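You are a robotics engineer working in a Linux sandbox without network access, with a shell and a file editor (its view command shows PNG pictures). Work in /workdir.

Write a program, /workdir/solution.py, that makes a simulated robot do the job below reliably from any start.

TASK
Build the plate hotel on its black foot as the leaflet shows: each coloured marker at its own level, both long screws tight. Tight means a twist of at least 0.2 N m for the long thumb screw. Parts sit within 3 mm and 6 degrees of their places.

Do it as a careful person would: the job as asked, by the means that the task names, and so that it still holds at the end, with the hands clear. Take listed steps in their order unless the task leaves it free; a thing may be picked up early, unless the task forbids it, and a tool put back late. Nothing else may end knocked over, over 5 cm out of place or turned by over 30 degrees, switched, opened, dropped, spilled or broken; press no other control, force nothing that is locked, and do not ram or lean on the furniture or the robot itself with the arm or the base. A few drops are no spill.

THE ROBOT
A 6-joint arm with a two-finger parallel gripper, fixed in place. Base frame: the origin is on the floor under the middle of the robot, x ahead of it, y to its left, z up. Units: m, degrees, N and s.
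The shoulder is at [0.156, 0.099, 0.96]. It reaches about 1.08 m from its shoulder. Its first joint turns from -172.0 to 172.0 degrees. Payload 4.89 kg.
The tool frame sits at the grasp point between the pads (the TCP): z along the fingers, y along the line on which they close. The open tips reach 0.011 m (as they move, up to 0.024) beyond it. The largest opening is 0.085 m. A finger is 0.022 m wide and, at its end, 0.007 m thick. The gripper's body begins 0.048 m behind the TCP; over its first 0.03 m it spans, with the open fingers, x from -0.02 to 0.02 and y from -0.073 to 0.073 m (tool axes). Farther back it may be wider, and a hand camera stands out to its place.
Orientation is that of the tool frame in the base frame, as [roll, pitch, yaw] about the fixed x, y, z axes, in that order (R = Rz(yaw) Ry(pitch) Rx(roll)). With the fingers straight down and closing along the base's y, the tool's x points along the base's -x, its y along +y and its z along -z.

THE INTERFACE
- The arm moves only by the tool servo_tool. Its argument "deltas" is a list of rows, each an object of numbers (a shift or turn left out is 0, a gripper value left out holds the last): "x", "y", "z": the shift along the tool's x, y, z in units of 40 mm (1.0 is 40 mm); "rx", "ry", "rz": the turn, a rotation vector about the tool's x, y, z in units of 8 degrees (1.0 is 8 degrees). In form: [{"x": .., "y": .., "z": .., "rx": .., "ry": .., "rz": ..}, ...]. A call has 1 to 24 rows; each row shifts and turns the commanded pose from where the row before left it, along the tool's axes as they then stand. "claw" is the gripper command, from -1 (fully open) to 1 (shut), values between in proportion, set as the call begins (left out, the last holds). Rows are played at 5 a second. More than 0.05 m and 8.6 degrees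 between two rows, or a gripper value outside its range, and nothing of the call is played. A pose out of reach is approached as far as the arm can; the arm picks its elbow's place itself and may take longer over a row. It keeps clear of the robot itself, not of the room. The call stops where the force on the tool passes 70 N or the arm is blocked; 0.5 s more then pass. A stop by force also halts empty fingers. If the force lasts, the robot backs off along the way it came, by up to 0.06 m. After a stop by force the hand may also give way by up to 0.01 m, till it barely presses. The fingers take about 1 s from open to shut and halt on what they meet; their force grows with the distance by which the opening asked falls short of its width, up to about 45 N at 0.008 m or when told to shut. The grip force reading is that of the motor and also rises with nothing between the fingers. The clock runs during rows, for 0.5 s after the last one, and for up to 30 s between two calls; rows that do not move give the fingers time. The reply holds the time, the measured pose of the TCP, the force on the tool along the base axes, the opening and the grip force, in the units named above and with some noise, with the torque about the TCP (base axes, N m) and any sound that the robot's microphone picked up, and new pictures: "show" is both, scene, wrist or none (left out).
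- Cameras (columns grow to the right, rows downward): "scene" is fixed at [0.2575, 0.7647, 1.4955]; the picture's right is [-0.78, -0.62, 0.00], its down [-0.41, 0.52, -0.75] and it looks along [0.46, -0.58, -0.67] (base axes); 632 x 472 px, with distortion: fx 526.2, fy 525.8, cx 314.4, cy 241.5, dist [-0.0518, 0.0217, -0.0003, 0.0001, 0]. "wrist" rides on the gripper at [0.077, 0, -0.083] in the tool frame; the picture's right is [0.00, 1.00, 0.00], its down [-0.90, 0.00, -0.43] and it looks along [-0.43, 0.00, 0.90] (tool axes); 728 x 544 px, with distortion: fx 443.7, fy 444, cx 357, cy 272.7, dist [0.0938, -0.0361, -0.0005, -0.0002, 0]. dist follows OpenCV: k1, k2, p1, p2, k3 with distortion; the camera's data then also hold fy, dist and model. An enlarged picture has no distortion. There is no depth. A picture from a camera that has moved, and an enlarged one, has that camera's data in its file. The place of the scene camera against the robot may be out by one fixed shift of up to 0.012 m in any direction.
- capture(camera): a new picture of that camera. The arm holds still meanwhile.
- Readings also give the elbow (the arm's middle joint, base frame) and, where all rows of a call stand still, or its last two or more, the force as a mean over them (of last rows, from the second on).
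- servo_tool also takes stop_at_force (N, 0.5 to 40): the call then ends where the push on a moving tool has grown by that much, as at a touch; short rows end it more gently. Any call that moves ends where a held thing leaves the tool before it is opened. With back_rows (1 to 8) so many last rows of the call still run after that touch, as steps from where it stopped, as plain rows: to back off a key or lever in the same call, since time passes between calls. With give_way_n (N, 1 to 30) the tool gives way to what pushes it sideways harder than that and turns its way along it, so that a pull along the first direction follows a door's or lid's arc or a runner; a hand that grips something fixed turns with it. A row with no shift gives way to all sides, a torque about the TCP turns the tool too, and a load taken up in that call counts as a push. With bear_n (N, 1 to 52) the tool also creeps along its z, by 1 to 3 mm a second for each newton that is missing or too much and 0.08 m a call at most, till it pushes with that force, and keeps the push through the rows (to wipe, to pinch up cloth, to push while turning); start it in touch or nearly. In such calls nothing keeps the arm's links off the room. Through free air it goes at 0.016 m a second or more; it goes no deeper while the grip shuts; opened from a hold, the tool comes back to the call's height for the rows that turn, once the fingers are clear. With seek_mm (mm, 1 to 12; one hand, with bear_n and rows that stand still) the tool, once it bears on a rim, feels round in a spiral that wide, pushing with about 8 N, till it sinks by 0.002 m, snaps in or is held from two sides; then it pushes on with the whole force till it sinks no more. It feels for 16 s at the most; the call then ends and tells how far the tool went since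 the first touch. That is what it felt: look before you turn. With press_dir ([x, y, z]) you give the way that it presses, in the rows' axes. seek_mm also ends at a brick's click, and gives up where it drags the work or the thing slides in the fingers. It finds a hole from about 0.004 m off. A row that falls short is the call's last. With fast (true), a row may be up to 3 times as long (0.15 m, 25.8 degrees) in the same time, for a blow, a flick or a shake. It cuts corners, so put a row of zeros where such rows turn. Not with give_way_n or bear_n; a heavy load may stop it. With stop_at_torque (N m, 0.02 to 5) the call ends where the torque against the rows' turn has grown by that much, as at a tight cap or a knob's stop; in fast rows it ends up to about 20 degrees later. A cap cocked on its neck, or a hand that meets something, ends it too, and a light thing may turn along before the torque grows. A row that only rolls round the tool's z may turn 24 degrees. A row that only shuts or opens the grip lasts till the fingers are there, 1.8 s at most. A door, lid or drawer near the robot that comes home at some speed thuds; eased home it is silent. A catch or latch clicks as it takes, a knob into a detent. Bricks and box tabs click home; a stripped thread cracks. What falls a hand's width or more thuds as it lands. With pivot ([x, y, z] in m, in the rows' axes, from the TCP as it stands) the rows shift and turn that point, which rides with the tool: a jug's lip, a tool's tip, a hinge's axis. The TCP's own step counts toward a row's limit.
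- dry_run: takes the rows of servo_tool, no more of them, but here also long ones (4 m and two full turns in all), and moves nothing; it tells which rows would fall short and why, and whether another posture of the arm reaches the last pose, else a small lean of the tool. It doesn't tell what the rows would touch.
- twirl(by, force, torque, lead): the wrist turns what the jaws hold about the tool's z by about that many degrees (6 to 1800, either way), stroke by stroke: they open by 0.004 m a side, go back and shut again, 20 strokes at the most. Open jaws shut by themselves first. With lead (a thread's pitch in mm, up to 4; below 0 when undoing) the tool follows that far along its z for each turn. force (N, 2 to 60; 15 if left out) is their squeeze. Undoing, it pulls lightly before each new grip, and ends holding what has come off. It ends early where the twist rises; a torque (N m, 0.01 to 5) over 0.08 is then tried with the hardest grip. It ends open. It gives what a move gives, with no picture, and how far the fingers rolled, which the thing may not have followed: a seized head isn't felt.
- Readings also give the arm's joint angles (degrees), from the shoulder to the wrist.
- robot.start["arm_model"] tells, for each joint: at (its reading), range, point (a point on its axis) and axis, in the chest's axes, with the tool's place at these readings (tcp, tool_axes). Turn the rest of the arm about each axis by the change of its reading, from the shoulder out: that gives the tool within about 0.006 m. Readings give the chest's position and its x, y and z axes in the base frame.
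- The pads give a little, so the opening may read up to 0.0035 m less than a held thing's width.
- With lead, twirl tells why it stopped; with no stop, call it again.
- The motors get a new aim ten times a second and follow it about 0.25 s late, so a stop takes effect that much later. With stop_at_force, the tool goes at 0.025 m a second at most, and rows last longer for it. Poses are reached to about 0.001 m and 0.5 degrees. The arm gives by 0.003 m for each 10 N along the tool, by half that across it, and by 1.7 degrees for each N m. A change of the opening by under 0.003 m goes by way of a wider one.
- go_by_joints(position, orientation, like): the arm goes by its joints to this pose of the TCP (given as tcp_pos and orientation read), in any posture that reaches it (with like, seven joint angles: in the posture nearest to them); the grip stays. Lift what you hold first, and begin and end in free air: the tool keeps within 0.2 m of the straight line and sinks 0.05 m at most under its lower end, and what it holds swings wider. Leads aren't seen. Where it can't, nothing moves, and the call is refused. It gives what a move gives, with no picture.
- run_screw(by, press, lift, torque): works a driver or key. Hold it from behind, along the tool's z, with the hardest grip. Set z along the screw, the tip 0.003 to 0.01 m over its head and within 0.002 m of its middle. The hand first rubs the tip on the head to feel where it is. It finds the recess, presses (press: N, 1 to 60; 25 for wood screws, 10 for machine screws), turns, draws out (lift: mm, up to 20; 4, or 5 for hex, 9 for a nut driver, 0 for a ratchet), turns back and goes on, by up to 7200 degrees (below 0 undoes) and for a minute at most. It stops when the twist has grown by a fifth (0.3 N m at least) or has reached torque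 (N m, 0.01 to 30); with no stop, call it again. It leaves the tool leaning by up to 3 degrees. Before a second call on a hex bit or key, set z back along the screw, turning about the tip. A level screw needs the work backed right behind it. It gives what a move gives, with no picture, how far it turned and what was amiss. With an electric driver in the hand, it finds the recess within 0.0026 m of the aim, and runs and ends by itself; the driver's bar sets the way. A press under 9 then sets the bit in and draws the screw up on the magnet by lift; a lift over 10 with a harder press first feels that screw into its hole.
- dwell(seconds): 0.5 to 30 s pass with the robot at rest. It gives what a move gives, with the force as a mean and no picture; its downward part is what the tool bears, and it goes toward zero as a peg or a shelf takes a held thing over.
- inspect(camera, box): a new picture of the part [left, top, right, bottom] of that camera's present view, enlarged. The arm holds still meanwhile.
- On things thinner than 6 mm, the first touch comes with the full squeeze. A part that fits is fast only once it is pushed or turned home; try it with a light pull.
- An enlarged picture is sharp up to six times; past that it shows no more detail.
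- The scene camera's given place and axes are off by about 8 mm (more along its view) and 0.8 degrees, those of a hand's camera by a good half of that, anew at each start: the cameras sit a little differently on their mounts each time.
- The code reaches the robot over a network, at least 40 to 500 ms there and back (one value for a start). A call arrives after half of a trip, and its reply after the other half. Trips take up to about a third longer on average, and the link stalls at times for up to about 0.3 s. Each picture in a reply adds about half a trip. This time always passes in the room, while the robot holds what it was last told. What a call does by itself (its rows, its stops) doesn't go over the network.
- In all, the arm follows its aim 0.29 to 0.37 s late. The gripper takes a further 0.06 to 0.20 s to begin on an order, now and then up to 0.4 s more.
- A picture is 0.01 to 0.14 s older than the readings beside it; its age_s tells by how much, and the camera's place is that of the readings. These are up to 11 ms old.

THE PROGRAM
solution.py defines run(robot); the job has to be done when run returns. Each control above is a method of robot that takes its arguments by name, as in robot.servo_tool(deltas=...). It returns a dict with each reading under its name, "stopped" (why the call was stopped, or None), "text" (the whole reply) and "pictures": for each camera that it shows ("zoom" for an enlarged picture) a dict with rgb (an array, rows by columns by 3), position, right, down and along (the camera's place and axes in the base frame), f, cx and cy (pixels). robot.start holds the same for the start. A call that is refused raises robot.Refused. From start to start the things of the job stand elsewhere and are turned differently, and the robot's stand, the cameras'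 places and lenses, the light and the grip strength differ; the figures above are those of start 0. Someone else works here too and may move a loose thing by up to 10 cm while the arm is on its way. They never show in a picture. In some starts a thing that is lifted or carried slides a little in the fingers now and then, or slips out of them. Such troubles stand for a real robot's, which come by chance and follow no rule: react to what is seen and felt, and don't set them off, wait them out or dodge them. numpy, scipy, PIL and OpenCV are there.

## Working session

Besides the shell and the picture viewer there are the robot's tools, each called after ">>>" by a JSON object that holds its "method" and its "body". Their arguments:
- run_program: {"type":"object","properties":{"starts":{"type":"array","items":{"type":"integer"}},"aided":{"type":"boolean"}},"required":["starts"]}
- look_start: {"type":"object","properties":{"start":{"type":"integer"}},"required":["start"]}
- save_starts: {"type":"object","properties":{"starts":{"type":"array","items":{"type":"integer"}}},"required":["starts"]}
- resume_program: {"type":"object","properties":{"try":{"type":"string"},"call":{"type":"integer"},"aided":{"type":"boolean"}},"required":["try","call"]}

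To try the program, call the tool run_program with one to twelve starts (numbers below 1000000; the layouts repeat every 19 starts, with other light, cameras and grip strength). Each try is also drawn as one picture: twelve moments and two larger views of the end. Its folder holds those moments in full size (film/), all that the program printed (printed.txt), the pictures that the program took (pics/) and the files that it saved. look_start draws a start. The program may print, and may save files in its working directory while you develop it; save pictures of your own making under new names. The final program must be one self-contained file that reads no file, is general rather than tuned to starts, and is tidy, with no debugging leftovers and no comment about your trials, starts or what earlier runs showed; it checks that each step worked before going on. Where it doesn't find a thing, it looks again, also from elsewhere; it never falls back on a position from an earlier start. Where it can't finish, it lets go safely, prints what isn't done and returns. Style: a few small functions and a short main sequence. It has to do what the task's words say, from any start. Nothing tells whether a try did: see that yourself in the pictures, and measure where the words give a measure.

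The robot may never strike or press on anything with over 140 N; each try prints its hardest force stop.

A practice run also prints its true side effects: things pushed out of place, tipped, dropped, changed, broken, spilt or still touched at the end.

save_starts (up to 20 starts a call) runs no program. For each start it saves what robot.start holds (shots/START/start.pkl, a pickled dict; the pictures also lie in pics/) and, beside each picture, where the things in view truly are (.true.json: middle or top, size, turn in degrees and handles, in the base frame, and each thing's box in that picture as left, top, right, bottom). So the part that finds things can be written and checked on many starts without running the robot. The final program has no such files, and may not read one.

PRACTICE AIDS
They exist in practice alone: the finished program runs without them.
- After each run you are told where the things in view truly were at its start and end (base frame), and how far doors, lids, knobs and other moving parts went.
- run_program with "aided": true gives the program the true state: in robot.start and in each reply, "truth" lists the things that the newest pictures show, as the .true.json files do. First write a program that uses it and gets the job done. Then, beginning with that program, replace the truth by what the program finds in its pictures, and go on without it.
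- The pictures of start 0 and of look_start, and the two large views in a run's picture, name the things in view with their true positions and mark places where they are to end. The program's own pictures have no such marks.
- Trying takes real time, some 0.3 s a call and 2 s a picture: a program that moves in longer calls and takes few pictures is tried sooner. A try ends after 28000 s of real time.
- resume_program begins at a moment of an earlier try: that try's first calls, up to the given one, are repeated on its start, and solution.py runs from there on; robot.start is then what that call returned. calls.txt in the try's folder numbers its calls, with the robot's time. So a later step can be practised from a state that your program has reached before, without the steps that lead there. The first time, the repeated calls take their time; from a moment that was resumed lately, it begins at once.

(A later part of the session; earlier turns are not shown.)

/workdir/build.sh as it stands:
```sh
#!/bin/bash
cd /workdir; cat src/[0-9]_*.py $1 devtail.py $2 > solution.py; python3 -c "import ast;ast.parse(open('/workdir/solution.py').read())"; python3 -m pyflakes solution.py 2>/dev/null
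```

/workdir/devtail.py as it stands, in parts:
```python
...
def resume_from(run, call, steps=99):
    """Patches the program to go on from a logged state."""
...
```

```bash
cd /workdir && cat src/3_vision.py src/4_cell.py
```

```text
# ---------------------------------------------------------------- seeing

FLAT = (8, 8, 0.3, 0.1, 0.1, 8)  # freedoms of a fit: for a thing whose height and tilt are known,
ROUGH = (10, 10, 4, 0.5, 0.5, 10)  # for one that is seen before calibration,
IN_HAND = (1, 0.6, 4, 1, 4, 1)  # for one that may have slid between the pads,
FREE = (6, 6, 6, 8, 8, 8)  # and for one that may lie any way


class View:
    """A picture of the hand camera. All views share its mount, which calibration refines, and its colour cast."""

    mount = pose(77, 0, -83, ry=-25.5) @ pose(rz=90)
    casts = []

    def __init__(self, picture, tool, opening):
        self.tool, self.tones = tool, {}
        lens = np.array([[picture["f"], 0, picture["cx"]], [0, picture["fy"], picture["cy"]], [0, 0, 1]])
        self.lens = lens * (1.05, 1.05, 1)
        rgb = cv2.undistort(picture["rgb"], lens, np.array(picture["dist"]), None, self.lens).astype(np.float32) + 1
        grey, self.glare = rgb.mean(2, keepdims=True), rgb[..., 0] > 240
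        self.casts.append(np.median((rgb / grey).reshape(-1, 3), 0))
        self.rgb = rgb / np.median(self.casts, 0) / np.median(grey)
        fingers = self.draw([moved(tool, body) for body in hand(round(opening)).bodies[:6]])
        self.clear = cv2.erode(1 - fingers, np.ones((15, 15)), borderValue=0)

    @property
    def eye(self):
        return (self.tool @ self.mount)[:3, 3]

    def project(self, points):
        rays = moved(inv(self.tool @ self.mount), points) @ self.lens.T
        return np.clip(rays[..., :2] / np.maximum(rays[..., 2:], 1), -3000, 3000)

    def ray(self, pixel):
        direction = (self.tool @ self.mount)[:3, :3] @ inv(self.lens) @ np.r_[pixel, 1]
        return direction / norm(direction)

    def centre(self, height, pixel=(364, 250)):
        """The point at a height that a pixel shows."""
        ray = self.ray(pixel)
        return self.eye + ray * (height - self.eye[2]) / ray[2]

    def draw(self, bodies):
        return paint([self.project(body) for body in bodies], self.rgb.shape[:2])

    def shows(self, points):
        """The share of the points that lie in the free part of the picture."""
        return sample(self.clear, self.project(np.atleast_2d(points)), 0).mean()

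    def tone(self, name):
        """How white, how dark, how creamy or how much of a hue each pixel is."""
        if name not in self.tones:
            red, green, blue = self.rgb.transpose(2, 0, 1)
            if name in HUES:
                chroma = (red - green) / 2 ** 0.5 + 1j * (red + green - 2 * blue) / 6 ** 0.5
                chroma = chroma * np.exp(-1j * np.radians(HUES[name]))
                image = np.maximum(chroma.real - 2 * abs(chroma.imag), 0)
            elif name == "cream":
                image = 3 * cv2.GaussianBlur(np.where(self.glare, 0.07, red - blue) * (green > 0.6), (0, 0), 1)
            else:
                image = np.log(red + green + blue + 1.2) * (1 if name == "white" else -1)
            self.tones[name] = cv2.GaussianBlur(image.astype(np.float32), (0, 0), 0.7)
        return self.tones[name]

    def patch(self, name):
        """The pixels that have a tone."""
        return (self.tone(name) > dict(dark=-1.05, cream=0.1).get(name, 0.13)) & (self.clear > 0)

    def depth(self, points):
        """For each pixel, the distance to the nearest of the surface points that cover it."""
        depth, pixels = np.full(self.clear.shape, 9999, np.float32), self.project(points).round().astype(int)
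        inside = ((pixels >= 0) & (pixels < depth.shape[::-1])).all(1)
        np.minimum.at(depth, tuple(pixels[inside].T[::-1]), norm(points[inside] - self.eye, axis=1))
        return cv2.erode(depth, np.ones((9, 9)))


def paint(polygons, size):
    mask = np.zeros(size, np.uint8)
    for corners in polygons:
        cv2.fillConvexPoly(mask, cv2.convexHull(np.round(corners * 16).astype(np.int32)), 1, shift=4)
    return mask


def sample(image, pixels, order=1):
    return map_coordinates(image, [pixels[..., 1], pixels[..., 0]], order=order)


def outline(look, where, view, hiding=()):
    """Points of a thing's visible outline, and for each the way in the picture in which its tone fades."""
    cover = view.draw([moved(where, body) for body in look.bodies])
    free = view.clear & (1 - view.draw(hiding))
    points, normals = [], []
    for bodies, sign, outer in ((look.bodies, 1, True), (look.spots, -1, False), (look.pits, 1, False)):
        for body in bodies:
            pixels = view.project(moved(where, body))
            first = cv2.convexHull(pixels.astype(np.float32), returnPoints=False).ravel()
            second = np.roll(first, -1)
            sides = pixels[second] - pixels[first]
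            lengths = norm(sides, axis=1) + 1e-9
            run = np.r_[0, np.cumsum(lengths)]
            steps = np.interp(np.arange(1, run[-1], np.clip(run[-1] / 40, 2, 6)), run, np.arange(len(run)))
            side = steps.astype(int)
            along = body[first[side]] + (steps - side)[:, None] * (body[second[side]] - body[first[side]])
            outward = sign * sides[side][:, ::-1] * (1, -1) / lengths[side, None]
            pixels = view.project(moved(where, along))
            keep = sample(free, pixels, 0) > 0
            if outer:
                keep &= sample(cover, pixels + 2.5 * outward, 0) == 0
            points.append(along[keep])
            normals.append(outward[keep])
    return np.vstack(points), np.vstack(normals)


def edge_offsets(image, pixels, normals, reach):
    """How far along each normal the nearest clear fall of the image lies, and whether there is one."""
    steps = np.arange(-reach - 1, reach + 1.01, 0.25)
    profile = sample(image, pixels[:, None] + steps[:, None] * normals[:, None])
    fall = profile[:, :-6] - profile[:, 6:]
    peak = (fall[:, 1:-1] >= fall[:, :-2]) & (fall[:, 1:-1] >= fall[:, 2:]) & (fall[:, 1:-1] > 0.022)
    merit = peak * np.sqrt(np.abs(fall[:, 1:-1])) / (1 + (steps[4:-4] / reach) ** 2)
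    return steps[4:-4][merit.argmax(1)], peak.any(1)


def fit(shape, guess, views, freedom, reach=8, axes=None, calibrate=False, hiding=()):
    """Moves a shape until its outline lies on the edges in the views, looking up to reach pixels away.

    The freedom is the expected error along and about the axes (the base's, at the shape's middle,
    if left out). Returns the pose and the share of the outline that agrees with the pictures.
    """
    axes = pose(*moved(guess, shape.middle)) if axes is None else axes
    spread = np.r_[freedom, np.array([6, 6, 6, 0.5, 0.5, 0.5]) * calibrate] + 1e-4
    nudges = [nudge(step) for step in np.eye(6) * 0.01]
    look, where, total, agreed = shape.look_in(guess), guess, np.zeros(12), 0
    for span in np.geomspace(reach, 1.5, 6).round(0):
        slopes, misses, found = [], [], []
        for view in views:
            points, normals = outline(look, where, view, hiding)
            pixels = view.project(moved(where, points))
            camera = view.tool @ view.mount
            trials = [axes @ n @ inv(axes) @ where for n in nudges]
            trials += [camera @ inv(n) @ inv(camera) @ where for n in nudges]
            slopes.append(np.stack([((view.project(moved(t, points)) - pixels) * normals).sum(1) for t in trials], 1))
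            miss, seen = edge_offsets(view.tone(look.tone), pixels, normals, span)
            misses.append(miss)
            found.append(seen)
        slopes, misses, found = 100 * np.vstack(slopes), np.concatenate(misses), np.concatenate(found)
        if found.sum() < 12:
            return guess, 0.0
        step = np.zeros(12)
        for scale in np.geomspace(span, span / 4, 5):
            weighted = slopes.T * found / (1 + ((misses - slopes @ step) / scale) ** 2) / 4
            step = np.linalg.solve(weighted @ slopes + np.diag(spread ** -2), weighted @ misses - total / spread ** 2)
        where, total = axes @ nudge(step[:6]) @ inv(axes) @ where, total + step
        if calibrate:
            View.mount = View.mount @ nudge(step[6:])
        agreed = np.mean(found & (abs(misses - slopes @ step) < 1.2))
    return where, agreed


def refit(shape, guess, views, freedom=FLAT, axes=None):
    """The best fit near a guess. An upright marker's stem is left out, as it may be in a hole."""
    hiding = [moved(guess, rod(0, 0, (-12, 6), (-3, 6)))] if shape in MARKERS and guess[2, 2] > 0.9 else ()
    return best(fit(shape, guess, views, freedom, reach, axes, hiding=hiding) for reach in (8, 24))


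def best(results):
    """Of (pose, quality) pairs, the one that fits best."""
    return max(results, key=lambda result: result[1], default=(None, 0.0))


def contours(image, floor):
    """The blurred directions of an image's edges, much alike for weak and strong ones."""
    slope = np.dstack(np.gradient(image))
    return cv2.GaussianBlur((slope / (norm(slope, axis=2, keepdims=True) + floor)).astype(np.float32), (0, 0), 1.2)


def matches(shape, view, centre, radius):
    """Likely poses of a shape that stands upright near a point, best first, as (score, pose)."""
    look = shape.look
    cell, level = 2.5, centre[2] + np.vstack(look.bodies)[:, 2].mean()
    half = int(norm(np.ptp(shape.corners, axis=0)) / 2 / cell) + 8
    line = np.arange(-half - int(radius / cell), half + int(radius / cell) + 1) * cell
    grid = np.stack(np.meshgrid(centre[0] + line, centre[1] + line, level), -1)[:, :, 0]
    pixels = view.project(grid)
    edges = contours(sample(view.tone(look.tone), pixels), 0.03)
    edges *= cv2.erode(sample(view.clear, pixels, 0), np.ones((5, 5)))[..., None]
    turns = [pose(*centre, rz=turn) @ pose(*-shape.middle[:2]) for turn in range(0, 360, 5)]
    scores = []
    for where in turns:
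        flat = [view.eye + (body - view.eye) * (level - view.eye[2]) / (body[:, 2:] - view.eye[2])
                for body in (moved(where, body) for body in [*look.bodies, *look.spots])]
        flat = [(body[:, :2] - centre[:2]) / cell + half for body in flat]
        size = (2 * half + 1,) * 2
        mask = paint(flat[:len(look.bodies)], size) > paint(flat[len(look.bodies):], size)
        template = contours(mask.astype(np.float32), 0.03)
        scores.append(cv2.matchTemplate(edges, template, cv2.TM_CCORR) / (template ** 2).sum())
    best, turn = np.max(scores, 0), np.argmax(scores, 0)
    peaks = np.argwhere((best == cv2.dilate(best, np.ones((9, 9)))) & (best > 0.2))
    hits = [(best[v, u], pose(line[half + u], line[half + v]) @ turns[turn[v, u]]) for v, u in peaks]
    return sorted(hits, key=lambda hit: -hit[0])


# ---------------------------------------------------------------- moving among the things

class Thing:
    def __init__(self, shape, where):
        self.shape, self.pose, self.placed, self.moves = shape, where, False, 0

    @property
    def middle(self):
        return moved(self.pose, self.shape.middle)

    def surface(self):
        return moved(self.pose, self.shape.surface())


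class Cell:
    """The arm, what it holds and what is known of the things on the bench."""

    def __init__(self, robot):
        self.arm, self.things, self.bench = Arm(robot), [], BENCH_HEIGHT
        self.missed = []  # tool poses at which a grasp has failed
        self.foot = self.sought = self.held = self.grasp = self.in_hand = None

    def all(self, shape):
        return [thing for thing in self.things if thing.shape is shape]

    def loose(self):
        """The stacking parts and markers that are yet to be built in."""
        return [thing for thing in self.things if thing.shape in (SHELF, SPACER, HEAD, *MARKERS) and not thing.placed]

    def holding(self):
        return self.held is not None and abs(self.arm.opening - self.grasp.width) < 2.5

    def cloud(self, without=None):
        others = [thing for thing in self.things if thing is not self.held and thing is not without]
        return np.vstack([np.zeros((1, 3))] + [thing.surface() for thing in others])

    def gaps(self, shape, where, cloud):
        """Distances from a shape to the points near it; just -1 if it dips into the bench."""
        corners = moved(where, shape.corners)
        if corners[:, 2].min() < self.bench + 0.8:
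            return np.array([-1.0])
        near = cloud[((cloud > corners.min(0) - 25) & (cloud < corners.max(0) + 25)).all(1)]
        return np.r_[shape.distance(moved(inv(where), near)), 25]

    def robot_gaps(self, tool, opening, cloud):
        """Distances from the hand and the arm to the points near them; just -1 for a pose out of reach."""
        if not in_reach(tool):
            return np.array([-1.0])
        balls = link_balls(tool)
        tall = cloud[cloud[:, 2] > balls[:, 2].min() - 90]
        return np.r_[self.gaps(hand(round(opening)), tool, cloud), balls[:, 2].min() - self.bench - 65,
                     cdist(balls, tall).min(initial=90) - 65]

    def room(self, tool, opening, cloud):
        """The least room round the robot and what it holds."""
        gaps = self.robot_gaps(tool, opening, cloud)
        return min(gaps.min(), self.gaps(self.held.shape, tool @ self.in_hand, cloud).min() if self.held else 25)

    def travel(self, goal, opening=None):
        """Goes to a tool pose, over as low a way as leaves room all round."""
        cloud, width = self.cloud(), max(self.arm.opening, opening or 0)
        hanging = -moved(self.arm.aim @ self.in_hand, self.held.shape.corners)[:, 2].min() + self.arm.aim[2, 3] \
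            if self.held else 25
        for height in self.bench + 55 + hanging + np.arange(0, 400, 25):
            start, end = (lifted(tool, height) for tool in (self.arm.aim, goal))
            across = sweep(start, end)
            if all(self.room(tool, width, cloud) > 16 for tool in across[:-1]):
                break
        else:
            raise Trouble("there is no free way for the arm")
        path = [self.arm.aim] + sweep(posture(self.arm.aim), start) + across + sweep(end, posture(goal))
        if not self.arm.follow(eased(path), opening=opening):
            raise Trouble("the arm was stopped on its way")

    def snap(self):
        reply = self.arm.read(self.arm.robot.servo_tool(deltas=[{}], show="wrist"))
        return View(reply["pictures"]["wrist"], self.arm.at, self.arm.opening)

    def look(self, target, distance, unlike=(), slant=0, turn=None):
        """Pictures a point from a free place, as wished if it can be, and unlike the given views."""
        cloud, options = self.cloud(), []
        for lean, yaw, zoom in product(range(-15, 46, 15), range(0, 360, 30), (1, 0.8, 1.3, 1.7)):
            tool = pose(ry=25 - lean, rz=yaw) @ DOWN
            camera = tool @ View.mount
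            sight = camera[:3, :3] @ (0, -0.1, 0.995)
            tool[:3, 3] = target - zoom * distance * sight - camera[:3, 3]
            likeness = max([0.85] + [sight @ (target - view.eye) / norm(target - view.eye) for view in unlike])
            turned = 0 if turn is None else abs((yaw - turn + 180) % 360 - 180)
            if in_reach(tool):
                cost = abs(lean - slant) / 8 + turned / 8 + 30 * abs(zoom - 1) + 100 * likeness
                options.append((cost + effort(self.arm.aim, tool), tool, sight))
        others = cloud[norm(cloud - target, axis=1) > 30] - target
        for leeway, (_, tool, sight) in product((10, 0), sorted(options, key=lambda option: option[0])):
            along = np.clip(-others @ sight, 0, distance)
            if norm(others + along[:, None] * sight, axis=1).min() >= leeway and self.room(tool, 85, cloud) > 20:
                self.travel(tool, None if self.held else 85)
                return self.snap()
        raise Trouble("there is no place to look from")
```

```bash
cd /workdir && cat src/5_finding.py
```

```text
# ---------------------------------------------------------------- finding what stands upright

STOCK = {SHELF: 5, SPACER: 4, HEAD: 1, SCREW: 2, **dict.fromkeys(MARKERS, 1)}


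def missing(cell, shape):
    return len(cell.all(shape)) < STOCK.get(shape, 1)


def clashes(cell, shape, where):
    """Whether a shape there would take up the room of a known thing."""
    points = moved(where, shape.surface()[::7])
    return any(np.mean(t.shape.distance(moved(inv(t.pose), points)) < 3) > 0.3 for t in cell.things)


def spot(cell, shape, views, freedom=FLAT):
    """Adds the missing things of a shape that the views show upright on the bench."""
    half_turn = pose(*shape.middle[:2], rz=180) @ pose(*-shape.middle[:2])
    hits = [(score, where, view) for view in views if missing(cell, shape)
            for score, where in matches(shape, view, view.centre(cell.bench), 400)[:14]]
    doubtful = []
    for _, where, view in sorted(hits, key=lambda hit: -hit[0]):
        if missing(cell, shape) and not clashes(cell, shape, where):
            closer = matches(shape, view, np.r_[moved(where, shape.middle)[:2], cell.bench], 15)[:1]
            where, quality = best(fit(shape, guess @ turn, [view], freedom, 6)
                                  for _, guess in closer for turn in (np.eye(4), half_turn))
            if quality > 0.72 and view.shows(moved(where, np.vstack(shape.look.bodies))) > 0.8:
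                if quality < 0.88:
                    doubtful.append((quality, where))
                elif not clashes(cell, shape, where):
                    cell.things.append(Thing(shape, where))
    for _, where in sorted(doubtful, key=lambda item: -item[0]):
        if missing(cell, shape) and not clashes(cell, shape, where):
            cell.things.append(Thing(shape, where))


def find_foot(cell):
    """Finds the foot, and the leaflet behind it; returns the views taken."""
    views = []
    for x, y in ((720, -40), (650, 200), (650, -280), (800, -40), (550, -40)):
        views.append(cell.look(np.array([x, y, cell.bench]), 620, views[3:]))
        spot(cell, FOOT, views[-1:], ROUGH)
        if cell.all(FOOT):
            cell.foot = cell.all(FOOT)[0]
            find_leaflet(cell, views)
            return views
    raise Trouble("the foot was not found")


def find_leaflet(cell, views):
    """Adds the leaflet where it covers most of the paper that the views show behind the foot."""
    guesses = [cell.foot.pose @ pose(x, y, rz=turn)
               for x, y, turn in product(range(-180, 181, 10), range(190, 311, 10), (-6, 0, 6))]
    points = np.array([moved(guess, LEAFLET.surface()[::15]) for guess in guesses])
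    votes = sum(sample((view.patch("cream") - 0.4) * view.clear, view.project(points), 0) for view in views)
    where, _ = refit(LEAFLET, guesses[votes.sum(1).argmax()], views, (10, 10, 0, 0, 0, 3))
    cell.things.append(Thing(LEAFLET, where))


def overview(cell, shift=0, slant=0):
    """Pictures of the whole bench from high up."""
    places = [moved(cell.foot.pose, (x + shift, 80, 0)) for x in (470, 170, -130, -420)]
    places.sort(key=lambda place: place[1], reverse=cell.arm.at[1, 3] > cell.foot.pose[1, 3])
    return [cell.look(place, 620, slant=slant) for place in places]


def calibrate(cell, far):
    """Fits the camera's mount and the foot to views from all round; returns the close ones."""
    close = [cell.look(moved(cell.foot.pose, (0, -20, 16)), 290, slant=slant, turn=turn)
             for turn, slant in ((-90, 30), (0, 45), (90, 30), (150, 0))]
    views = close + [view for view in far if view.shows(cell.foot.middle)]
    where, quality = fit(FOOT, cell.foot.pose, views, (10, 10, 5, 0, 0, 3), 24, calibrate=True)
    where, quality = fit(FOOT, pose(*where[:3, 3], rz=heading(where)), views, (1, 1, 1, 0, 0, 1), 3, calibrate=True)
    print("   calibrated", p6(where), round(quality, 2))  # DEV
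    if quality < 0.7:
        raise Trouble("the views of the foot do not agree")
    cell.foot.pose, cell.bench = where, where[2, 3]
    cell.things = [cell.foot]
    find_leaflet(cell, far + close)
    return close


def find_rack(cell, views):
    """Adds the markers' rack, which stands before the foot; looks closer if the views do not show it well."""
    place = moved(cell.foot.pose, (0, -120, 0))
    for closer in (False, True):
        if missing(cell, RACK):
            views = close_views(cell, place, 330, 2) if closer else views
            hits = [hit for view in views if view.shows(place) for hit in matches(RACK, view, place, 130)]
            hits.sort(key=lambda hit: -hit[0])
            where, quality = best(refit(RACK, guess, views) for _, guess in hits[:3])
            if quality > 0.55:
                cell.things.append(Thing(RACK, where))


def find_stand(cell, views, freedom=FLAT):
    """Adds the screw stand with both of its screws."""
    knobs = np.vstack(STAND.look.bodies)
    where, quality = best(fit(STAND, guess, [view], freedom, 10) for view in views if not cell.all(SCREW)
                          for _, guess in matches(STAND, view, view.centre(cell.bench), 400)[:4]
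                          if view.shows(moved(guess, knobs)) > 0.85)
    if quality > 0.85:
        cell.things += [Thing(STAND, where)] + [Thing(SCREW, where @ slot) for slot in SLOTS]


def close_views(cell, target, distance, count):
    views = []
    for _ in range(count):
        views.append(cell.look(target, distance, views, 30 * bool(views)))
    return views


def is_there(cell, thing):
    """Whether a close look shows a screw or a marker where it is thought to be."""
    views = close_views(cell, thing.pose[:3, 3], 300, 2)
    where, quality = refit(thing.shape, thing.pose, views, (2, 2, 2, 0.5, 0.5, 2))
    print("   is_there", thing.shape.name, offset(thing.pose, where), round(quality, 2))  # DEV
    return quality > 0.5 and apart(where, thing.pose) < 6


# ---------------------------------------------------------------- finding the markers

def blobs(view, colour):
    """The middles and areas of the patches of a colour in a view."""
    _, _, stats, middles = cv2.connectedComponentsWithStats(view.patch(colour).astype(np.uint8))
    return [(middle, area) for middle, area in zip(middles[1:], stats[1:, 4]) if area > 25]


def marker_places(cell, colour, views):
    """Where on the bench the views show patches of a marker's colour and size, nearest to the foot first."""
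    places, area = [], WORK_AREA[:, :2]
    for view in views:
        for middle, count in blobs(view, colour):
            place = view.centre(cell.bench + 14, middle)
            size, seen = count * (norm(place - view.eye) / view.lens[0, 0]) ** 2, moved(inv(cell.foot.pose), place)[:2]
            on_bench = (seen > area.min(0) - 25).all() and (seen < area.max(0)).all()
            if on_bench and 90 < size < 560 and all(norm(place - other) > 30 for other in places):
                places.append(place)
    return sorted(places, key=lambda place: norm(place - cell.foot.middle))


def sockets(cell):
    """The poses of a marker in each hole of the rack."""
    return [rack.pose @ pose(x, 0, 16) for rack in cell.all(RACK) for x in range(-66, 67, 33)]


def marker_pose(cell, shape, place, views):
    """The pose and the fit of a marker that two or more views show near a place."""
    rays = {}
    for view in views:
        patches = [middle for middle, area in blobs(view, shape.look.tone) if area > 120 and view.shows(place)]
        if patches:
            rays[view] = view.ray(min(patches, key=lambda middle: norm(middle - view.project(place))))
    if min((a @ b for a, b in product(rays.values(), repeat=2)), default=1) > 0.92:
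        return None, 0.0
    across = {view: np.eye(3) - np.outer(ray, ray) for view, ray in rays.items()}
    middle = np.linalg.solve(sum(across.values()), sum(a @ view.eye for view, a in across.items()))
    cloud, results = cell.cloud(), []
    for lean, turn in [(0, 0), (180, 0), *product((45, 90), range(0, 360, 45))]:
        where, quality = fit(shape, pose(*middle, ry=lean, rz=turn) @ pose(z=-6), list(rays), (4, 4, 4, 25, 25, 25), 6)
        axis = where[:3, 2]
        lean, turn = np.degrees([np.arccos(np.clip(axis[2], -1, 1)), np.arctan2(axis[1], axis[0])])
        lean = lean if 12 < lean % 90 < 78 else 90 * round(lean / 90)
        where = pose(*moved(where, (0, 0, 6)), ry=lean, rz=turn) @ pose(z=-6)
        over_bench = moved(where, shape.corners)[:, 2].min() - cell.bench
        where = raised(where, -over_bench) if -3 < over_bench < 1 else where
        resting = abs(over_bench) < 3 or (over_bench > 0 and cell.gaps(shape, where, cloud).min() < 3)
        results.append((where, quality - 0.3 * (not resting)))
    for socket in sockets(cell) + [shelf.pose @ TAB for shelf in cell.all(SHELF)]:
        if norm(moved(socket, (0, 0, 7.5)) - middle) < 6:
            where, quality = refit(shape, socket, list(rays))
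            results.append((where, quality + 0.15))
    return best(results)


def find_marker(cell, shape, far, close):
    """Adds a marker, taking close views of it where those at hand do not do."""
    for place in marker_places(cell, shape.look.tone, far + close)[:3]:
        where, quality = marker_pose(cell, shape, place, close)
        fresh = []
        with suppress(Trouble):
            while quality < 0.8 and len(fresh) < 3:
                fresh.append(cell.look(place, 220, fresh, 30))
                where, quality = best([(where, quality), marker_pose(cell, shape, place, fresh)])
        close += fresh
        print("   marker", shape.name, where is not None and p6(where), round(quality, 2), len(fresh))  # DEV
        if quality > 0.6:
            cell.things.append(Thing(shape, where))
            return


# ---------------------------------------------------------------- finding what has fallen

def evidence(cell, tone, views, points):
    """How well the views agree that a yet unknown thing of a tone fills each of the points."""
    alike = np.vstack([np.zeros(3)] + [thing.surface() for thing in cell.things if thing.shape.tumbled.tone == tone])
    cloud, total = cell.cloud(), 0
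    for view in views:
        depth, pixels = view.depth(cloud), view.project(points)
        unexplained = view.draw([moved(cell.foot.pose, WORK_AREA)]) * (view.depth(alike) >= np.minimum(depth + 5, 9000))
        vote = np.where(view.patch(tone), 0.2 + 0.8 * unexplained, -1.5) * view.clear
        total = total + sample(vote, pixels, 0) * (norm(points - view.eye, axis=-1) < sample(depth, pixels, 0) + 4)
    return total


def search(cell, shape, views, region, pitch):
    """Different poses, best first, in which a shape fills the room that the views leave for it in a region."""
    low, high = np.r_[region.min(0)[:2], cell.bench], np.r_[region.max(0)[:2], cell.bench + 280]
    grid = np.stack(np.meshgrid(*map(np.arange, low, high, [pitch] * 3), indexing="ij"), -1)
    field = evidence(cell, shape.tumbled.tone, views, grid)
    random, solid = np.random.default_rng(0), Shape("", shape.tumbled.bodies)
    body = random.choice(solid.surface(), 160)
    rim = body + random.choice(ring(0, 0, 0, 20), 160)
    probes = np.vstack([body, rim[solid.distance(rim) > 8][:60]]) - shape.middle

    def scores(places, turns):
        points = places[:, None] + probes @ turns.as_matrix().transpose(0, 2, 1)
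        values = map_coordinates(field, ((points - low) / pitch).T, order=1, cval=-len(views))
        return values[:160].mean(0) - 0.8 * np.maximum(values[160:], 0).mean(0)

    count, odds = 40000, np.clip(field.ravel(), 0.001, None) ** 4
    turns = Rotation.from_euler("zxz", random.random((count, 3)) * 360, degrees=True)
    places = random.choice(grid.reshape(-1, 3), count, p=odds / odds.sum()) - turns.apply(random.choice(probes, count))
    score = scores(places, turns)
    for size in np.geomspace(14, 1.5, 100):
        keep = np.argsort(-score)[:int(8 * size ** 2) + 60]
        places, turns, score = places[keep], turns[keep], score[keep]
        steps = random.normal(0, size / 2, (2, len(keep), 3))
        tried = places + steps[0], Rotation.from_rotvec(steps[1], degrees=True) * turns
        new = scores(*tried)
        better = new > score
        places[better], turns[better], score[better] = tried[0][better], tried[1][better], new[better]
    found = []
    for index in np.argsort(-score):
        where = nudge(np.r_[places[index], turns[index].as_rotvec(degrees=True)]) @ pose(*-shape.middle)
        if score[index] > 0.1 and all(norm(offset(other, where)) > 12 for other in found):
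            found.append(where)
    global TOP; TOP = score.max()  # DEV
    return found


def laid_flat(cell, shape, where):
    """The nearest pose in which a thing stands squarely on the bench."""
    axis, middle = where[:3, abs(where[2, :3]).argmax()], moved(where, shape.middle)
    turn = Rotation.align_vectors([(0, 0, np.sign(axis[2]))], [axis])[0].as_rotvec(degrees=True)
    flat = nudge(np.r_[middle, turn]) @ pose(*-middle) @ where
    return raised(flat, cell.bench - moved(flat, shape.corners)[:, 2].min())


def settled(cell, shape, where, quality):
    """A fitted pose, laid flat if it nearly is, and its merit: more for extra marks, less if it could not rest."""
    quality += 0.07 * max(len(shape.look_in(where).spots) - len(shape.look.spots), 0)
    flat = laid_flat(cell, shape, where)
    if abs(moved(where, shape.corners) - moved(flat, shape.corners)).max() < 2.5:
        return flat, quality + 0.05
    points = moved(where, shape.surface())
    gap = min(points[:, 2].min() - cell.bench, cdist(points[::3], cell.cloud()[::3]).min() - 3)
    return where, quality - 0.3 * (abs(gap) > 4)


def examine(cell, shape, views, place):
    """The pose and the fit of a thing that close views show near a place, lying any way."""
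    def fits(guesses):
        return [settled(cell, shape, *fit(shape, guess, views, FREE, 10)) for guess in guesses]

    guesses = search(cell, shape, views, place + box(-190, 190, -190, 190, 0, 0), 4)[:10]
    results = fits(guesses + [laid_flat(cell, shape, guess) for guess in guesses[:3]])
    results.sort(key=lambda result: -result[1])
    middle = shape.bodies[0].mean(0)
    flips = [pose(*middle, *turn) @ pose(*-middle) for turn in 180 * np.eye(3)]
    results += fits(where @ flip for where, _ in results[:3] for flip in flips)
    global RES; RES = results  # DEV
    return best(results)


def likely_places(cell, shape, far):
    """Where to look for a thing: first round where it was last known, then all over the bench."""
    if cell.sought and cell.sought.shape is shape:
        last = np.r_[cell.sought.middle[:2], cell.bench + 50]
        for rough in search(cell, shape, far, last + box(-260, 260, -260, 260, 0, 0), 6)[:1]:
            yield moved(rough, shape.middle)
        yield last
    for rough in search(cell, shape, far, moved(cell.foot.pose, WORK_AREA), 7):
        yield moved(rough, shape.middle)


def find_stray(cell, shape, far):
    """Adds a thing that may lie any way, after a close look at the likely places. False if there is none."""
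    looked = []
    for place in likely_places(cell, shape, far):
        if len(looked) < 3 and all(norm(place - other) > 100 for other in looked):
            looked.append(place)
            with suppress(Trouble):
                where, quality = examine(cell, shape, close_views(cell, place, 370, 4), place)
                print(f"   [{len(LOG.log)}] stray", shape.name, place, where is not None and p6(where), round(quality, 2))  # DEV
                if quality > (0.5 if shape.look.tone == "dark" else 0.62):
                    cell.things.append(Thing(shape, where))
                    return True
    return False


def survey(cell, far, close):
    """Adds all things that are not known; looks from other places while any is missing."""
    for shift, slant in ((0, 0), (130, 30), (-100, -15)):
        views = overview(cell, shift, slant) if shift else far
        find_stand(cell, views)
        find_rack(cell, views + close)
        for shape in STOCK:
            if shape in MARKERS and missing(cell, shape):
                find_marker(cell, shape, views, close)
            while shape not in MARKERS and missing(cell, shape) and find_stray(cell, shape, views):
                pass
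        print("   survey: missing", [shape.name for shape in STOCK if missing(cell, shape)])  # DEV
        if not any(missing(cell, shape) for shape in STOCK):
            return
```

```bash
cd /workdir && cat src/6_handling.py
```

```text
# ---------------------------------------------------------------- taking and placing

HOVER = 45


def crowding(cell, tool, opening, cloud):
    """A cost for how near the robot comes to things on its way down to a tool pose."""
    cost = 0
    for height in (0, HOVER, 9, 18, 27, 36):
        gaps = cell.robot_gaps(backed(tool, height), opening, cloud)
        if gaps.min() < 0.8 or abs(tool[2, 1]) > 0.8:
            return np.inf
        cost = max(cost, np.exp(-gaps / 2).sum())
    return cost


def can_take(cell, shape, where, choices, cloud, play=8):
    """Whether one of the grasps that open by more than that play has room at a thing."""
    return any(crowding(cell, where @ spin @ grasp.pose, grasp.opening, cloud) < 30
               for grasp in choices if grasp.opening - grasp.width > play for spin in shape.spins)


def release_height(cell, goal, grasp):
    """How far short of a goal the hand must let go, so that the fingertips touch nothing."""
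    seat = goal[2, 3] if goal[2, 2] > 0.9 else cell.bench
    return max(0, seat + 1.2 - moved(goal @ grasp.pose, hand(grasp.width).bodies[0])[:, 2].min())


def plan(cell, thing, choices, goals):
    """The best free way to bring a thing to one of the goals, as (its pose, grasp, goal), or None."""
    here, there, known = cell.cloud(), cell.cloud(thing), {}
    headroom = 240 if thing.shape is SCREW else HOVER
    least, way = 60, None
    for grasp, spin in product(sorted(choices, key=lambda grasp: grasp.cost), thing.shape.spins):
        start = thing.pose @ spin @ grasp.pose
        cost = grasp.cost + effort(cell.arm.aim, start) / 4
        cost += sum(12 for tool in cell.missed if norm(offset(tool, start)) < 14)
        cost += crowding(cell, start, grasp.opening, here) if cost < least else 0
        for goal in goals if cost < least else ():
            key = (grasp.opening, *(goal @ grasp.pose).round(2).ravel())
            if key not in known:
                short = release_height(cell, goal, grasp)
                end = raised(goal, short) @ grasp.pose
                fits = short < 6 and in_reach(raised(end, headroom))
                known[key] = short / 2 + crowding(cell, end, grasp.opening, there) if fits else np.inf
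            if cost + known[key] < least:
                total = cost + known[key] + effort(start, goal @ grasp.pose) / 4
                if total < least:
                    least, way = total, (thing.pose @ spin, grasp, goal)
    return way


def confirm(cell, thing, freedom=FLAT, axes=None):
    """Refines a thing's pose with a picture from where the hand is."""
    where, quality = refit(thing.shape, thing.pose, [cell.snap()], freedom, axes)
    print("   confirm", thing.shape.name, offset(thing.pose, where), round(quality, 2))  # DEV
    if quality < (0.45 if thing.pose[2, 2] > 0.999 else 0.25) or apart(where, thing.pose) > 10:
        raise Trouble(f"the {thing.shape.name} is not where it should be")
    thing.pose = where


def way_out(cell, thing):
    """The pose to draw a thing to, from which it is free to rise."""
    if thing.shape is SCREW and thing.pose[2, 2] > 0.9:
        return thing.pose @ pose(z=55)
    cloud = cell.cloud(thing)

    def room(shift, shares):
        way = [pose(*share * shift) @ thing.pose for share in shares]
        way += [raised(way[-1], height) for height in range(10, 200, 10)]
        return min(0.5, *(cell.gaps(thing.shape, where, cloud).min() for where in way))

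    up = np.array([0, 0, 25])
    if room(up, [1]) < 0.5:
        aside = [shift for rise in (40, 12) for shift in ring(0, 0, rise, 60)]
        return pose(*max(aside, key=lambda shift: room(shift, (0.15, 0.3, 0.6, 1)))) @ thing.pose
    return pose(*up) @ thing.pose


def pick(cell, thing, grasp):
    """Takes a thing and lifts it clear of what it stood on or in."""
    arm = cell.arm
    cell.travel(backed(thing.pose @ grasp.pose, HOVER), grasp.opening)
    if thing.shape is SCREW and thing.pose[2, 2] > 0.9:
        confirm(cell, thing, (0.5, 0.5, 0.5, 2, 2, 0), thing.pose @ pose(z=-158))
    else:
        confirm(cell, thing)
    tool = thing.pose @ grasp.pose
    arm.settle(backed(tool, 28))
    arm.follow([tool], 5, stop_at_force=5)
    if apart(arm.at, tool) < 3:
        x, _, z = offset(arm.at, tool)[:3]
        cell.held, cell.grasp, cell.in_hand = thing, grasp, pose(x, 0, z) @ inv(grasp.pose)
        arm.grip(0)
        print("   gripped", offset(tool, arm.at), arm.opening)  # DEV
        if cell.holding() and arm.follow([way_out(cell, thing) @ grasp.pose], 5, stop_at_force=15):
            return
        if cell.holding():
            arm.follow([tool], 5, stop_at_force=6)
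    cell.missed.append(tool)
    release(cell, grasp.opening)
    raise Trouble(f"the {thing.shape.name} could not be taken")


def hold_view(cell):
    """A picture of the held thing, and upright axes between the pads with y across them."""
    view = cell.snap()
    if not cell.holding():
        raise Trouble(f"the {cell.held.shape.name} has left the fingers")
    return view, pose(*moved(view.tool, (0, 0, 15)), rz=np.degrees(np.arctan2(-view.tool[0, 1], view.tool[1, 1])))


def check_hold(cell):
    """Measures how the held thing lies in the fingers."""
    (view, pads), where, quality = hold_view(cell), None, 0
    for x, z in ((0, 0), (0, -4), (0, -8), (-4, -2), (4, -2)):
        if quality < 0.75:
            guess = pads @ pose(x, 0, z) @ inv(pads) @ view.tool @ cell.in_hand
            where, quality = best([(where, quality), fit(cell.held.shape, guess, [view], IN_HAND, 12, pads)])
    print("   hold", offset(pads, where @ inv(view.tool @ cell.in_hand) @ pads), round(quality, 2))  # DEV
    if quality > 0.5:
        cell.in_hand = inv(view.tool) @ where


def release(cell, opening):
    cell.arm.grip(opening)
    cell.held = None
    cell.arm.follow([backed(cell.arm.aim, HOVER)], 12)


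def put(cell, goal):
    """Lowers the held thing onto its goal until it is felt to sit, and lets go."""
    arm, thing = cell.arm, cell.held
    above = 25 if thing.shape is SHELF else 14
    short = release_height(cell, goal, cell.grasp)
    cell.travel(raised(goal, above + 10) @ inv(cell.in_hand))
    for _ in range(4):
        check_hold(cell)
        tool = goal @ inv(cell.in_hand)
        arm.settle(raised(tool, above))
        arm.follow([raised(tool, short or -3)], 3, stop_at_force=6)
        print("   put", thing.shape.name, (arm.at @ cell.in_hand)[:3, 3] - goal[:3, 3], round(short, 1))  # DEV
        if cell.holding() and arm.at[2, 3] - tool[2, 3] > short + 2.5:
            arm.feel()
            print("   felt", (arm.at @ cell.in_hand)[:3, 3] - goal[:3, 3])  # DEV
        if arm.at[2, 3] - tool[2, 3] < short + 2.5:
            thing.pose = goal
            release(cell, cell.grasp.opening)
            return confirm(cell, thing)
        arm.follow([raised(arm.at, tool[2, 3] + above + 10 - arm.at[2, 3])], 8)
    raise Trouble(f"the {thing.shape.name} would not go down")


def carry(cell, thing, choices, goals):
    """Brings a thing to one of the goals. False if there is no free way."""
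    way = goals and plan(cell, thing, choices, [goal @ spin for goal in goals for spin in thing.shape.spins])
    if way:
        cell.sought = thing
        thing.pose, grasp, goal = way
        print(f"[{len(LOG.log)}] t={LOG.log[-1].get('t')} carry", thing.shape.name, p6(thing.pose), "to", p6(goal), "cost", round(grasp.cost, 1), posture(thing.pose @ grasp.pose)[3:])  # DEV
        pick(cell, thing, grasp)
        (insert if thing.shape is SCREW else put)(cell, goal)
        cell.sought = None
        thing.moves += 1
    return bool(way)


# ---------------------------------------------------------------- making awkward things ready

def seat(cell, level, upper=False):
    """The pose of a level's shelf, or of the block on it."""
    return cell.foot.pose @ pose(z=16 + 36 * level + 14 * upper)


def tower(cell):
    """Points on the finished tower."""
    return np.vstack([moved(seat(cell, level, shape is SPACER), shape.surface()[::2])
                      for level in range(5) for shape in (SHELF, SPACER)])


def is_upright(cell, thing):
    if thing.shape in MARKERS:
        return thing.pose[2, 2] > 0.7
    return thing.pose[2, 2] > 0.999 and thing.pose[2, 3] < cell.bench + 3


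def is_ready(cell, thing):
    """Whether a thing stands upright, and so that it can be taken even with the tower built."""
    shape, where, ghost = thing.shape, thing.pose, tower(cell)
    return (is_upright(cell, thing) and cell.gaps(shape, raised(where, 5), ghost).min() > 15
            and can_take(cell, shape, where, HANDLING[shape].usual, np.vstack([cell.cloud(thing), ghost])))


def free_sockets(cell):
    markers = [thing for thing in cell.things if thing.shape in MARKERS]
    return [socket for socket in sockets(cell) if all(apart(socket, marker.pose) > 18 for marker in markers)]


def free_places(cell, thing, choices, stance, onward):
    """Clear places near a thing to which the grasps can bring it in a stance, and from which the onward ones take it."""
    shape, cloud = thing.shape, np.vstack([cell.cloud(thing), tower(cell)])
    choices = [grasp for grasp in choices if min((stance @ spin @ grasp.pose)[2, 2] for spin in shape.spins) < -0.5]
    places = [cell.foot.pose @ pose(x, y) for x, y in product(range(-480, 481, 30), range(-150, 181, 30)) if choices]
    places.sort(key=lambda place: apart(place, thing.pose))
    poses = (place @ pose(rz=turn) @ stance for place, turn in product(places, range(0, 360, 45)))
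    return list(islice((
        where for where in poses
        if (abs(moved(inv(cell.foot.pose) @ where, shape.corners)[:, :2]) < (520, 210)).all()
        and cell.gaps(shape, raised(where, 1), cloud).min() > 18
        and can_take(cell, shape, where, choices, cloud, 0) and can_take(cell, shape, where, onward, cloud)), 24))


def improve(cell, thing):
    """Brings a thing to a place where it is ready, or else into a stance that leads on to one. False if it can't."""
    shape, cloud = thing.shape, cell.cloud()
    usual, makeshift, rests = HANDLING[shape]
    choices = [grasp for grasp in usual + makeshift if can_take(cell, shape, thing.pose, [grasp], cloud, 0)]
    goals = free_sockets(cell) if shape in MARKERS else free_places(cell, thing, choices, pose(), usual[:2])
    if carry(cell, thing, choices, goals):
        return True
    for stance, onward in rests:
        if can_take(cell, shape, thing.pose, onward, cloud):
            break
        if carry(cell, thing, choices, free_places(cell, thing, choices, stance, onward)):
            return True
    return False


def make_ready(cell, thing):
    """Moves a thing, or what is in its way, until it is ready."""
    while not is_ready(cell, thing):
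        near = [other for other in cell.loose() if other.moves < 4 and cdist(other.surface(), [thing.middle]).min() < 75]
        if not any(improve(cell, other) for other in sorted(near, key=lambda other: norm(other.middle - thing.middle))):
            return


def clear_up(cell):
    """Makes the loose things ready that have tumbled or are near the tower, the uppermost first."""
    for thing in sorted(cell.loose(), key=lambda thing: -thing.middle[2]):
        if not is_upright(cell, thing) or cdist([thing.middle], tower(cell)).min() < 130:
            make_ready(cell, thing)
```

```bash
cd /workdir && cat src/7_job.py
```

```text
# ---------------------------------------------------------------- the screws

THREAD = 6  # how far a screw that rests on its thread stands above its seat
TWIST = 0.32  # N m, well over the 0.2 that counts as tight


def check_tip(cell, head):
    """Measures where the held screw's tip hangs over the head block; returns how far the block seems shifted."""
    view, pads = hold_view(cell)
    swings = [pads @ pose(ry=swing) @ inv(pads) @ view.tool @ cell.in_hand for swing in (0, -1.5, 1.5, -3, 3)]
    where, quality = best(fit(TIP, guess, [view], (0, 0, 0, 1, 1, 0), 8, pads) for guess in swings)
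    print("   tip", offset(view.tool @ cell.in_hand @ pose(z=-180), where @ pose(z=-180)), round(quality, 2))  # DEV
    if quality > 0.5:
        cell.in_hand = inv(view.tool) @ where
    hiding = [moved(screw, body) for screw in [where] + [other.pose for other in cell.all(SCREW) if other.placed]
              for body in (KNOB * 1.15, rod(0, 0, (-183, 4), (0, 4)))]
    seen, quality = fit(HEAD, head.pose, [view], (1, 1, 0, 0, 0, 0), 5, hiding=hiding)
    print("   head", offset(head.pose, seen), round(quality, 2))  # DEV
    return seen @ inv(head.pose) if quality > 0.6 else np.eye(4)


def insert(cell, goal):
    """Lowers the held screw through the stack onto its thread, and lets go."""
    arm, screw, head = cell.arm, cell.held, cell.all(HEAD)[0]
    over_middle = pose(*(head.middle - goal[:3, 3])[:2], 200 - THREAD) @ goal
    cell.travel(over_middle @ inv(cell.in_hand))
    for x, y in ((0, 0), (0, 0), (1.5, 0), (-1.5, 0), (0, 1.5), (0, -1.5), (3, 0), (-3, 0)):
        tool = check_tip(cell, head) @ goal @ pose(x, y) @ inv(cell.in_hand)
        arm.follow([raised(tool, 196 - THREAD)], 10)
        arm.settle(raised(tool, 188 - THREAD))
        if arm.follow([raised(tool, 10)], 5, stop_at_force=4):
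            arm.follow([raised(tool, -2)], 1.5, stop_at_force=4)
        print("   inserted", arm.at[:3, 3] - tool[:3, 3])  # DEV
        if arm.at[2, 3] - tool[2, 3] < 11:
            screw.pose = goal
            release(cell, cell.grasp.opening)
            return confirm(cell, screw, (2, 2, 1, 0, 0, 0))
        if not arm.follow([raised(tool, 200 - THREAD)], 5, stop_at_force=15):
            break
        arm.follow([over_middle @ inv(cell.in_hand)], 10)
    raise Trouble("the screw would not go in")


def twist(reply):
    """The twist in N m at which a twirl ended, or 0 if none stopped it."""
    reason = reply["stopped"] or ""
    figure = re.search(r"([\d.]+) N m", reason)
    return float(figure[1]) if figure else TWIST * ("torque asked" in reason)


def tighten(cell, hole):
    """Turns the screw in a hole down from above. True if it ran in and then twice took a twist that makes it tight."""
    arm, turned, stops = cell.arm, 0, 0
    tool = pose(*moved(hole, (0, 0, THREAD + 4 + tip_reach(26)))) @ DOWN
    cell.travel(raised(tool, HOVER), 40)
    arm.settle(raised(tool, 25))
    arm.follow([tool], 5, stop_at_force=5)
    for _ in range(8 if apart(arm.at, tool) < 3 else 0):
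        reply = arm.read(arm.robot.twirl(by=1800, lead=0.8, torque=TWIST))
        print("   twirl", reply["fingers rolled"], reply["strokes"], arm.at[:3, 3] - tool[:3, 3], reply["stopped"])  # DEV
        turned += reply["fingers rolled"]
        stops += twist(reply) > 0.21 and turned > 1200
        if stops == 2:
            break
    arm.aim = arm.at
    arm.follow([raised(arm.at, HOVER)], 12)
    return stops == 2


# ---------------------------------------------------------------- the job

def let_go(cell):
    """Frees the hand after a trouble: what is still held goes back to where it was taken from."""
    arm = cell.arm
    if cell.holding():
        tool = cell.held.pose @ inv(cell.in_hand)
        try:
            cell.travel(raised(tool, 55))
        except Trouble:
            tool = raised(arm.at, cell.bench - arm.at[2, 3])
        arm.follow([tool], 5, stop_at_force=6)
        if cell.holding():
            arm.grip(cell.grasp.opening)
    if cell.held:
        cell.held.pose, cell.held = arm.at @ cell.in_hand, None
        arm.follow([raised(arm.at, HOVER)], 12)


def unmoved(thing, views):
    """Whether one of the views shows a thing where it was."""
    return any(fit(thing.shape, thing.pose, [view], (2, 2, 0, 0, 0, 1), 3)[1] > 0.6
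               for view in views if view.shows(thing.middle))


def check_screws(cell, goal):
    """Finds out anew whether there are screws in the stand and at a goal."""
    places = [stand.pose @ slot for stand in cell.all(STAND) for slot in SLOTS] + [goal]
    screws = [Thing(SCREW, where) for where in places]
    cell.things = [thing for thing in cell.things if thing.placed or thing.shape is not SCREW] + screws
    for screw in screws:
        if not is_there(cell, screw):
            cell.things.remove(screw)


def check_marker(cell):
    """Builds the uppermost marker in again if it has been knocked out; the lower ones are shut in."""
    top = max([cell.bench] + [shelf.pose[2, 3] for shelf in cell.all(SHELF) if shelf.placed])
    for marker in [thing for thing in cell.things if thing.shape in MARKERS and thing.placed]:
        if marker.pose[2, 3] > top and not is_there(cell, marker):
            cell.things.remove(marker)
            install(cell, marker.shape, marker.pose)


def recover(cell, shape, goal):
    """Frees the hand after a trouble, forgets what is no longer seen in its place and finds it anew."""
    let_go(cell)
    views = overview(cell)
    cell.things = [thing for thing in cell.things if thing.placed or thing.shape in (FOOT, LEAFLET, STAND, SCREW)
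                   or (thing is not cell.sought and unmoved(thing, views))]
    if shape is SCREW:
        check_screws(cell, goal)
    print("   lost", [shape.name for shape in (*STOCK, RACK, STAND) if missing(cell, shape)])  # DEV
    survey(cell, views, [])


def sits(thing, goal):
    """Whether a thing is at a goal already."""
    leeway = 9 if thing.shape in (SCREW, *MARKERS) else 2.5
    return any(norm(offset(thing.pose @ spin, goal)) < leeway for spin in thing.shape.spins)


def fetch(cell, shape, goal):
    """Brings the nearest thing of a shape that can be taken to a goal, and returns it."""
    usual, makeshift, _ = HANDLING[shape]
    things = sorted((thing for thing in cell.all(shape) if not thing.placed), key=lambda thing: apart(thing.pose, goal))
    for awkward, thing in product((False, True), things):
        if awkward:
            make_ready(cell, thing)
        if carry(cell, thing, usual, [goal]) or awkward and carry(cell, thing, makeshift, [goal]):
            thing.placed = True
            return thing
    raise Trouble(f"no {shape.name} was found that can be taken")


def install(cell, shape, goal):
    """Puts a thing of a shape in its place in the hotel; after a trouble, looks round and tries again."""
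    done = None
    for attempt in range(8):
        try:
            if attempt:
                recover(cell, shape, goal)
            for thing in cell.all(shape):
                if sits(thing, goal):
                    done, thing.placed = thing, True
            clear_up(cell)
            if attempt:
                check_marker(cell)
            return done or fetch(cell, shape, goal)
        except Trouble as trouble:
            print(f"Looking again: {trouble}.")
    raise Defeat(f"a {shape.name} could not be put in its place")


def get_bearings(cell):
    """Calibrates the camera on the foot and finds all things."""
    far = find_foot(cell) + overview(cell)
    find_stand(cell, far, ROUGH)
    close = calibrate(cell, far)
    for shape in (SHELF, SPACER, HEAD):
        spot(cell, shape, far[-4:])
    survey(cell, far[-4:], close)
    for t in cell.things: print("  ", t.shape.name, p6(t.pose))  # DEV


def build(cell):
    get_bearings(cell)
    for level, marker in enumerate(MARKERS):
        shelf = install(cell, SHELF, seat(cell, level))
        install(cell, marker, shelf.pose @ TAB)
        block = install(cell, SPACER if level < 4 else HEAD, seat(cell, level, upper=True))
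    for x in (-27, 27):
        hole = block.pose @ pose(x, 7, 14)
        install(cell, SCREW, raised(hole, THREAD))
        if not (tighten(cell, hole) or tighten(cell, hole)):
            raise Defeat("a screw could not be tightened")


def run(robot):
    cell = Cell(robot)
    home = cell.arm.at
    try:
        build(cell)
        cell.travel(home)
        print("The plate hotel is built.")
    except (Trouble, Defeat, robot.Refused) as trouble:
        let_go(cell)
        print(f"The plate hotel is not finished: {trouble}.")
```

```bash
cd /workdir && cat > post_res.py <<'E'
resume_from('019_start213', 214, steps=1)
E
./build.sh "" post_res.py; cat t4.py | head -40; cat t13.py; sed -n 205,220p runs/019_start213/calls.txt | cut -c1-200
```

```text
import lib
from lib import *
cases=pickle.load(open('cases.pkl','rb')); cur=None; ims=[]
sel=eval(sys.argv[1]) if len(sys.argv)>1 else slice(None)
for k in (range(len(cases))[sel] if isinstance(sel,slice) else sel):
    run,n,name,place,(P,tilt,yaw)=cases[k]
    if run!=cur: log,es,mk=load(run); cur=run
    c=cell_at(log,n); views=[mk(i) for i,(m,e) in enumerate(es) if m<=n and m>n-9][-4:]; sh=SHAPES[name]; t0=time.time()
    w,q=examine(c,sh,views,place)
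    if w is None: print(k,run[-3:],n,name,'NONE',tilt); ims+=[show(v,[]) for v in views]; continue
    tl=lambda w:np.degrees(np.arccos(np.clip(w[2,2],-1,1)))
    other=max([qq for ww,qq in lib.RES if norm(offset(ww,w))>12],default=0)
    err=norm(moved(w,sh.middle)-P)
    print(k,run[-3:],n,name,'tilt %d/%.0f err %.1f q %.2f other %.2f first %d %.0fs'%(tilt,tl(w),err,q,other,[norm(offset(ww,w))<5 for ww,_ in lib.RES].index(True),time.time()-t0),'BAD' if err>4 or abs(tl(w)-tilt)>4 else '',flush=True)
    ims+=[show(v,[(sh,w)]) for v in views]
if len(ims)<=12: tile([cv2.resize(i,None,fx=.62,fy=.62,interpolation=cv2.INTER_AREA) for i in ims],4)
import lib,warnings; warnings.simplefilter('ignore')
from lib import *
def fc(cell,thing,choices,goals):
    if len(goals)==1 and goals[0][2,3]>cell.bench+10 and apart(goals[0]*[[1],[1],[0],[1]],cell.foot.pose*[[1],[1],[0],[1]])<60:
        way=plan(cell,thing,choices,[g@s for g in goals for s in thing.shape.spins])
        if way:
            w,g,goal=way; cr=crowding(cell,w@g.pose,g.opening,cell.cloud()); thing.pose=goal; cell.arm.aim=raised(goal@g.pose,45)
            if g.cost>2.5 or cr>9: print('    build',thing.shape.name,'cost',g.cost,'w',g.width,g.opening,'crowd %.1f'%cr)
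        return bool(way)
    r=bool(goals) and fake_carry(cell,thing,choices,goals); thing.moves+=r; return r
lib.carry=fc
def start_state(run):
    log,es,mk=load(run)
    k=[i for i,e in enumerate(log) if e['state'] and e['state']['bench']!=740][0]
    V=[mk(i) for i,(m,e) in enumerate(es) if m<=k]
    n=[i for i,e in enumerate(log) if e['state'] and any(h for *_,h in e['state']['things'])][0]
    c=cell_at(log,n+1,V); c.held=None
    return log,c
if __name__=='__main__':
  lib.get_bearings=lambda c:None; lib.tighten=lambda *a:True
  def rec(*a): raise Defeat('recover')
  lib.recover=rec
  for run in sys.argv[1:]:
    run=run.split('/')[-1]
    try: log,c=start_state(run)
    except Exception as e: print(run,repr(e)); continue
    t0=time.time(); print(run,int(run.split('start')[1])%19,len(c.things),flush=True)
    try: build(c); print('   done',round(time.time()-t0),flush=True)
    except Defeat as e: print('   FAILED',e)
205 475.8 s servo_tool
206 477.7 s servo_tool
207 478.8 s servo_tool
208 479.9 s servo_tool
209 482.1 s servo_tool
210 484.2 s servo_tool
211 486.4 s servo_tool
212 490.7 s servo_tool
213 492.3 s servo_tool
214 494.2 s servo_tool
215 495.9 s servo_tool
216 501.6 s servo_tool
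217 502.7 s servo_tool
218 506.2 s servo_tool
219 507.3 s servo_tool
220 510.6 s servo_tool
```

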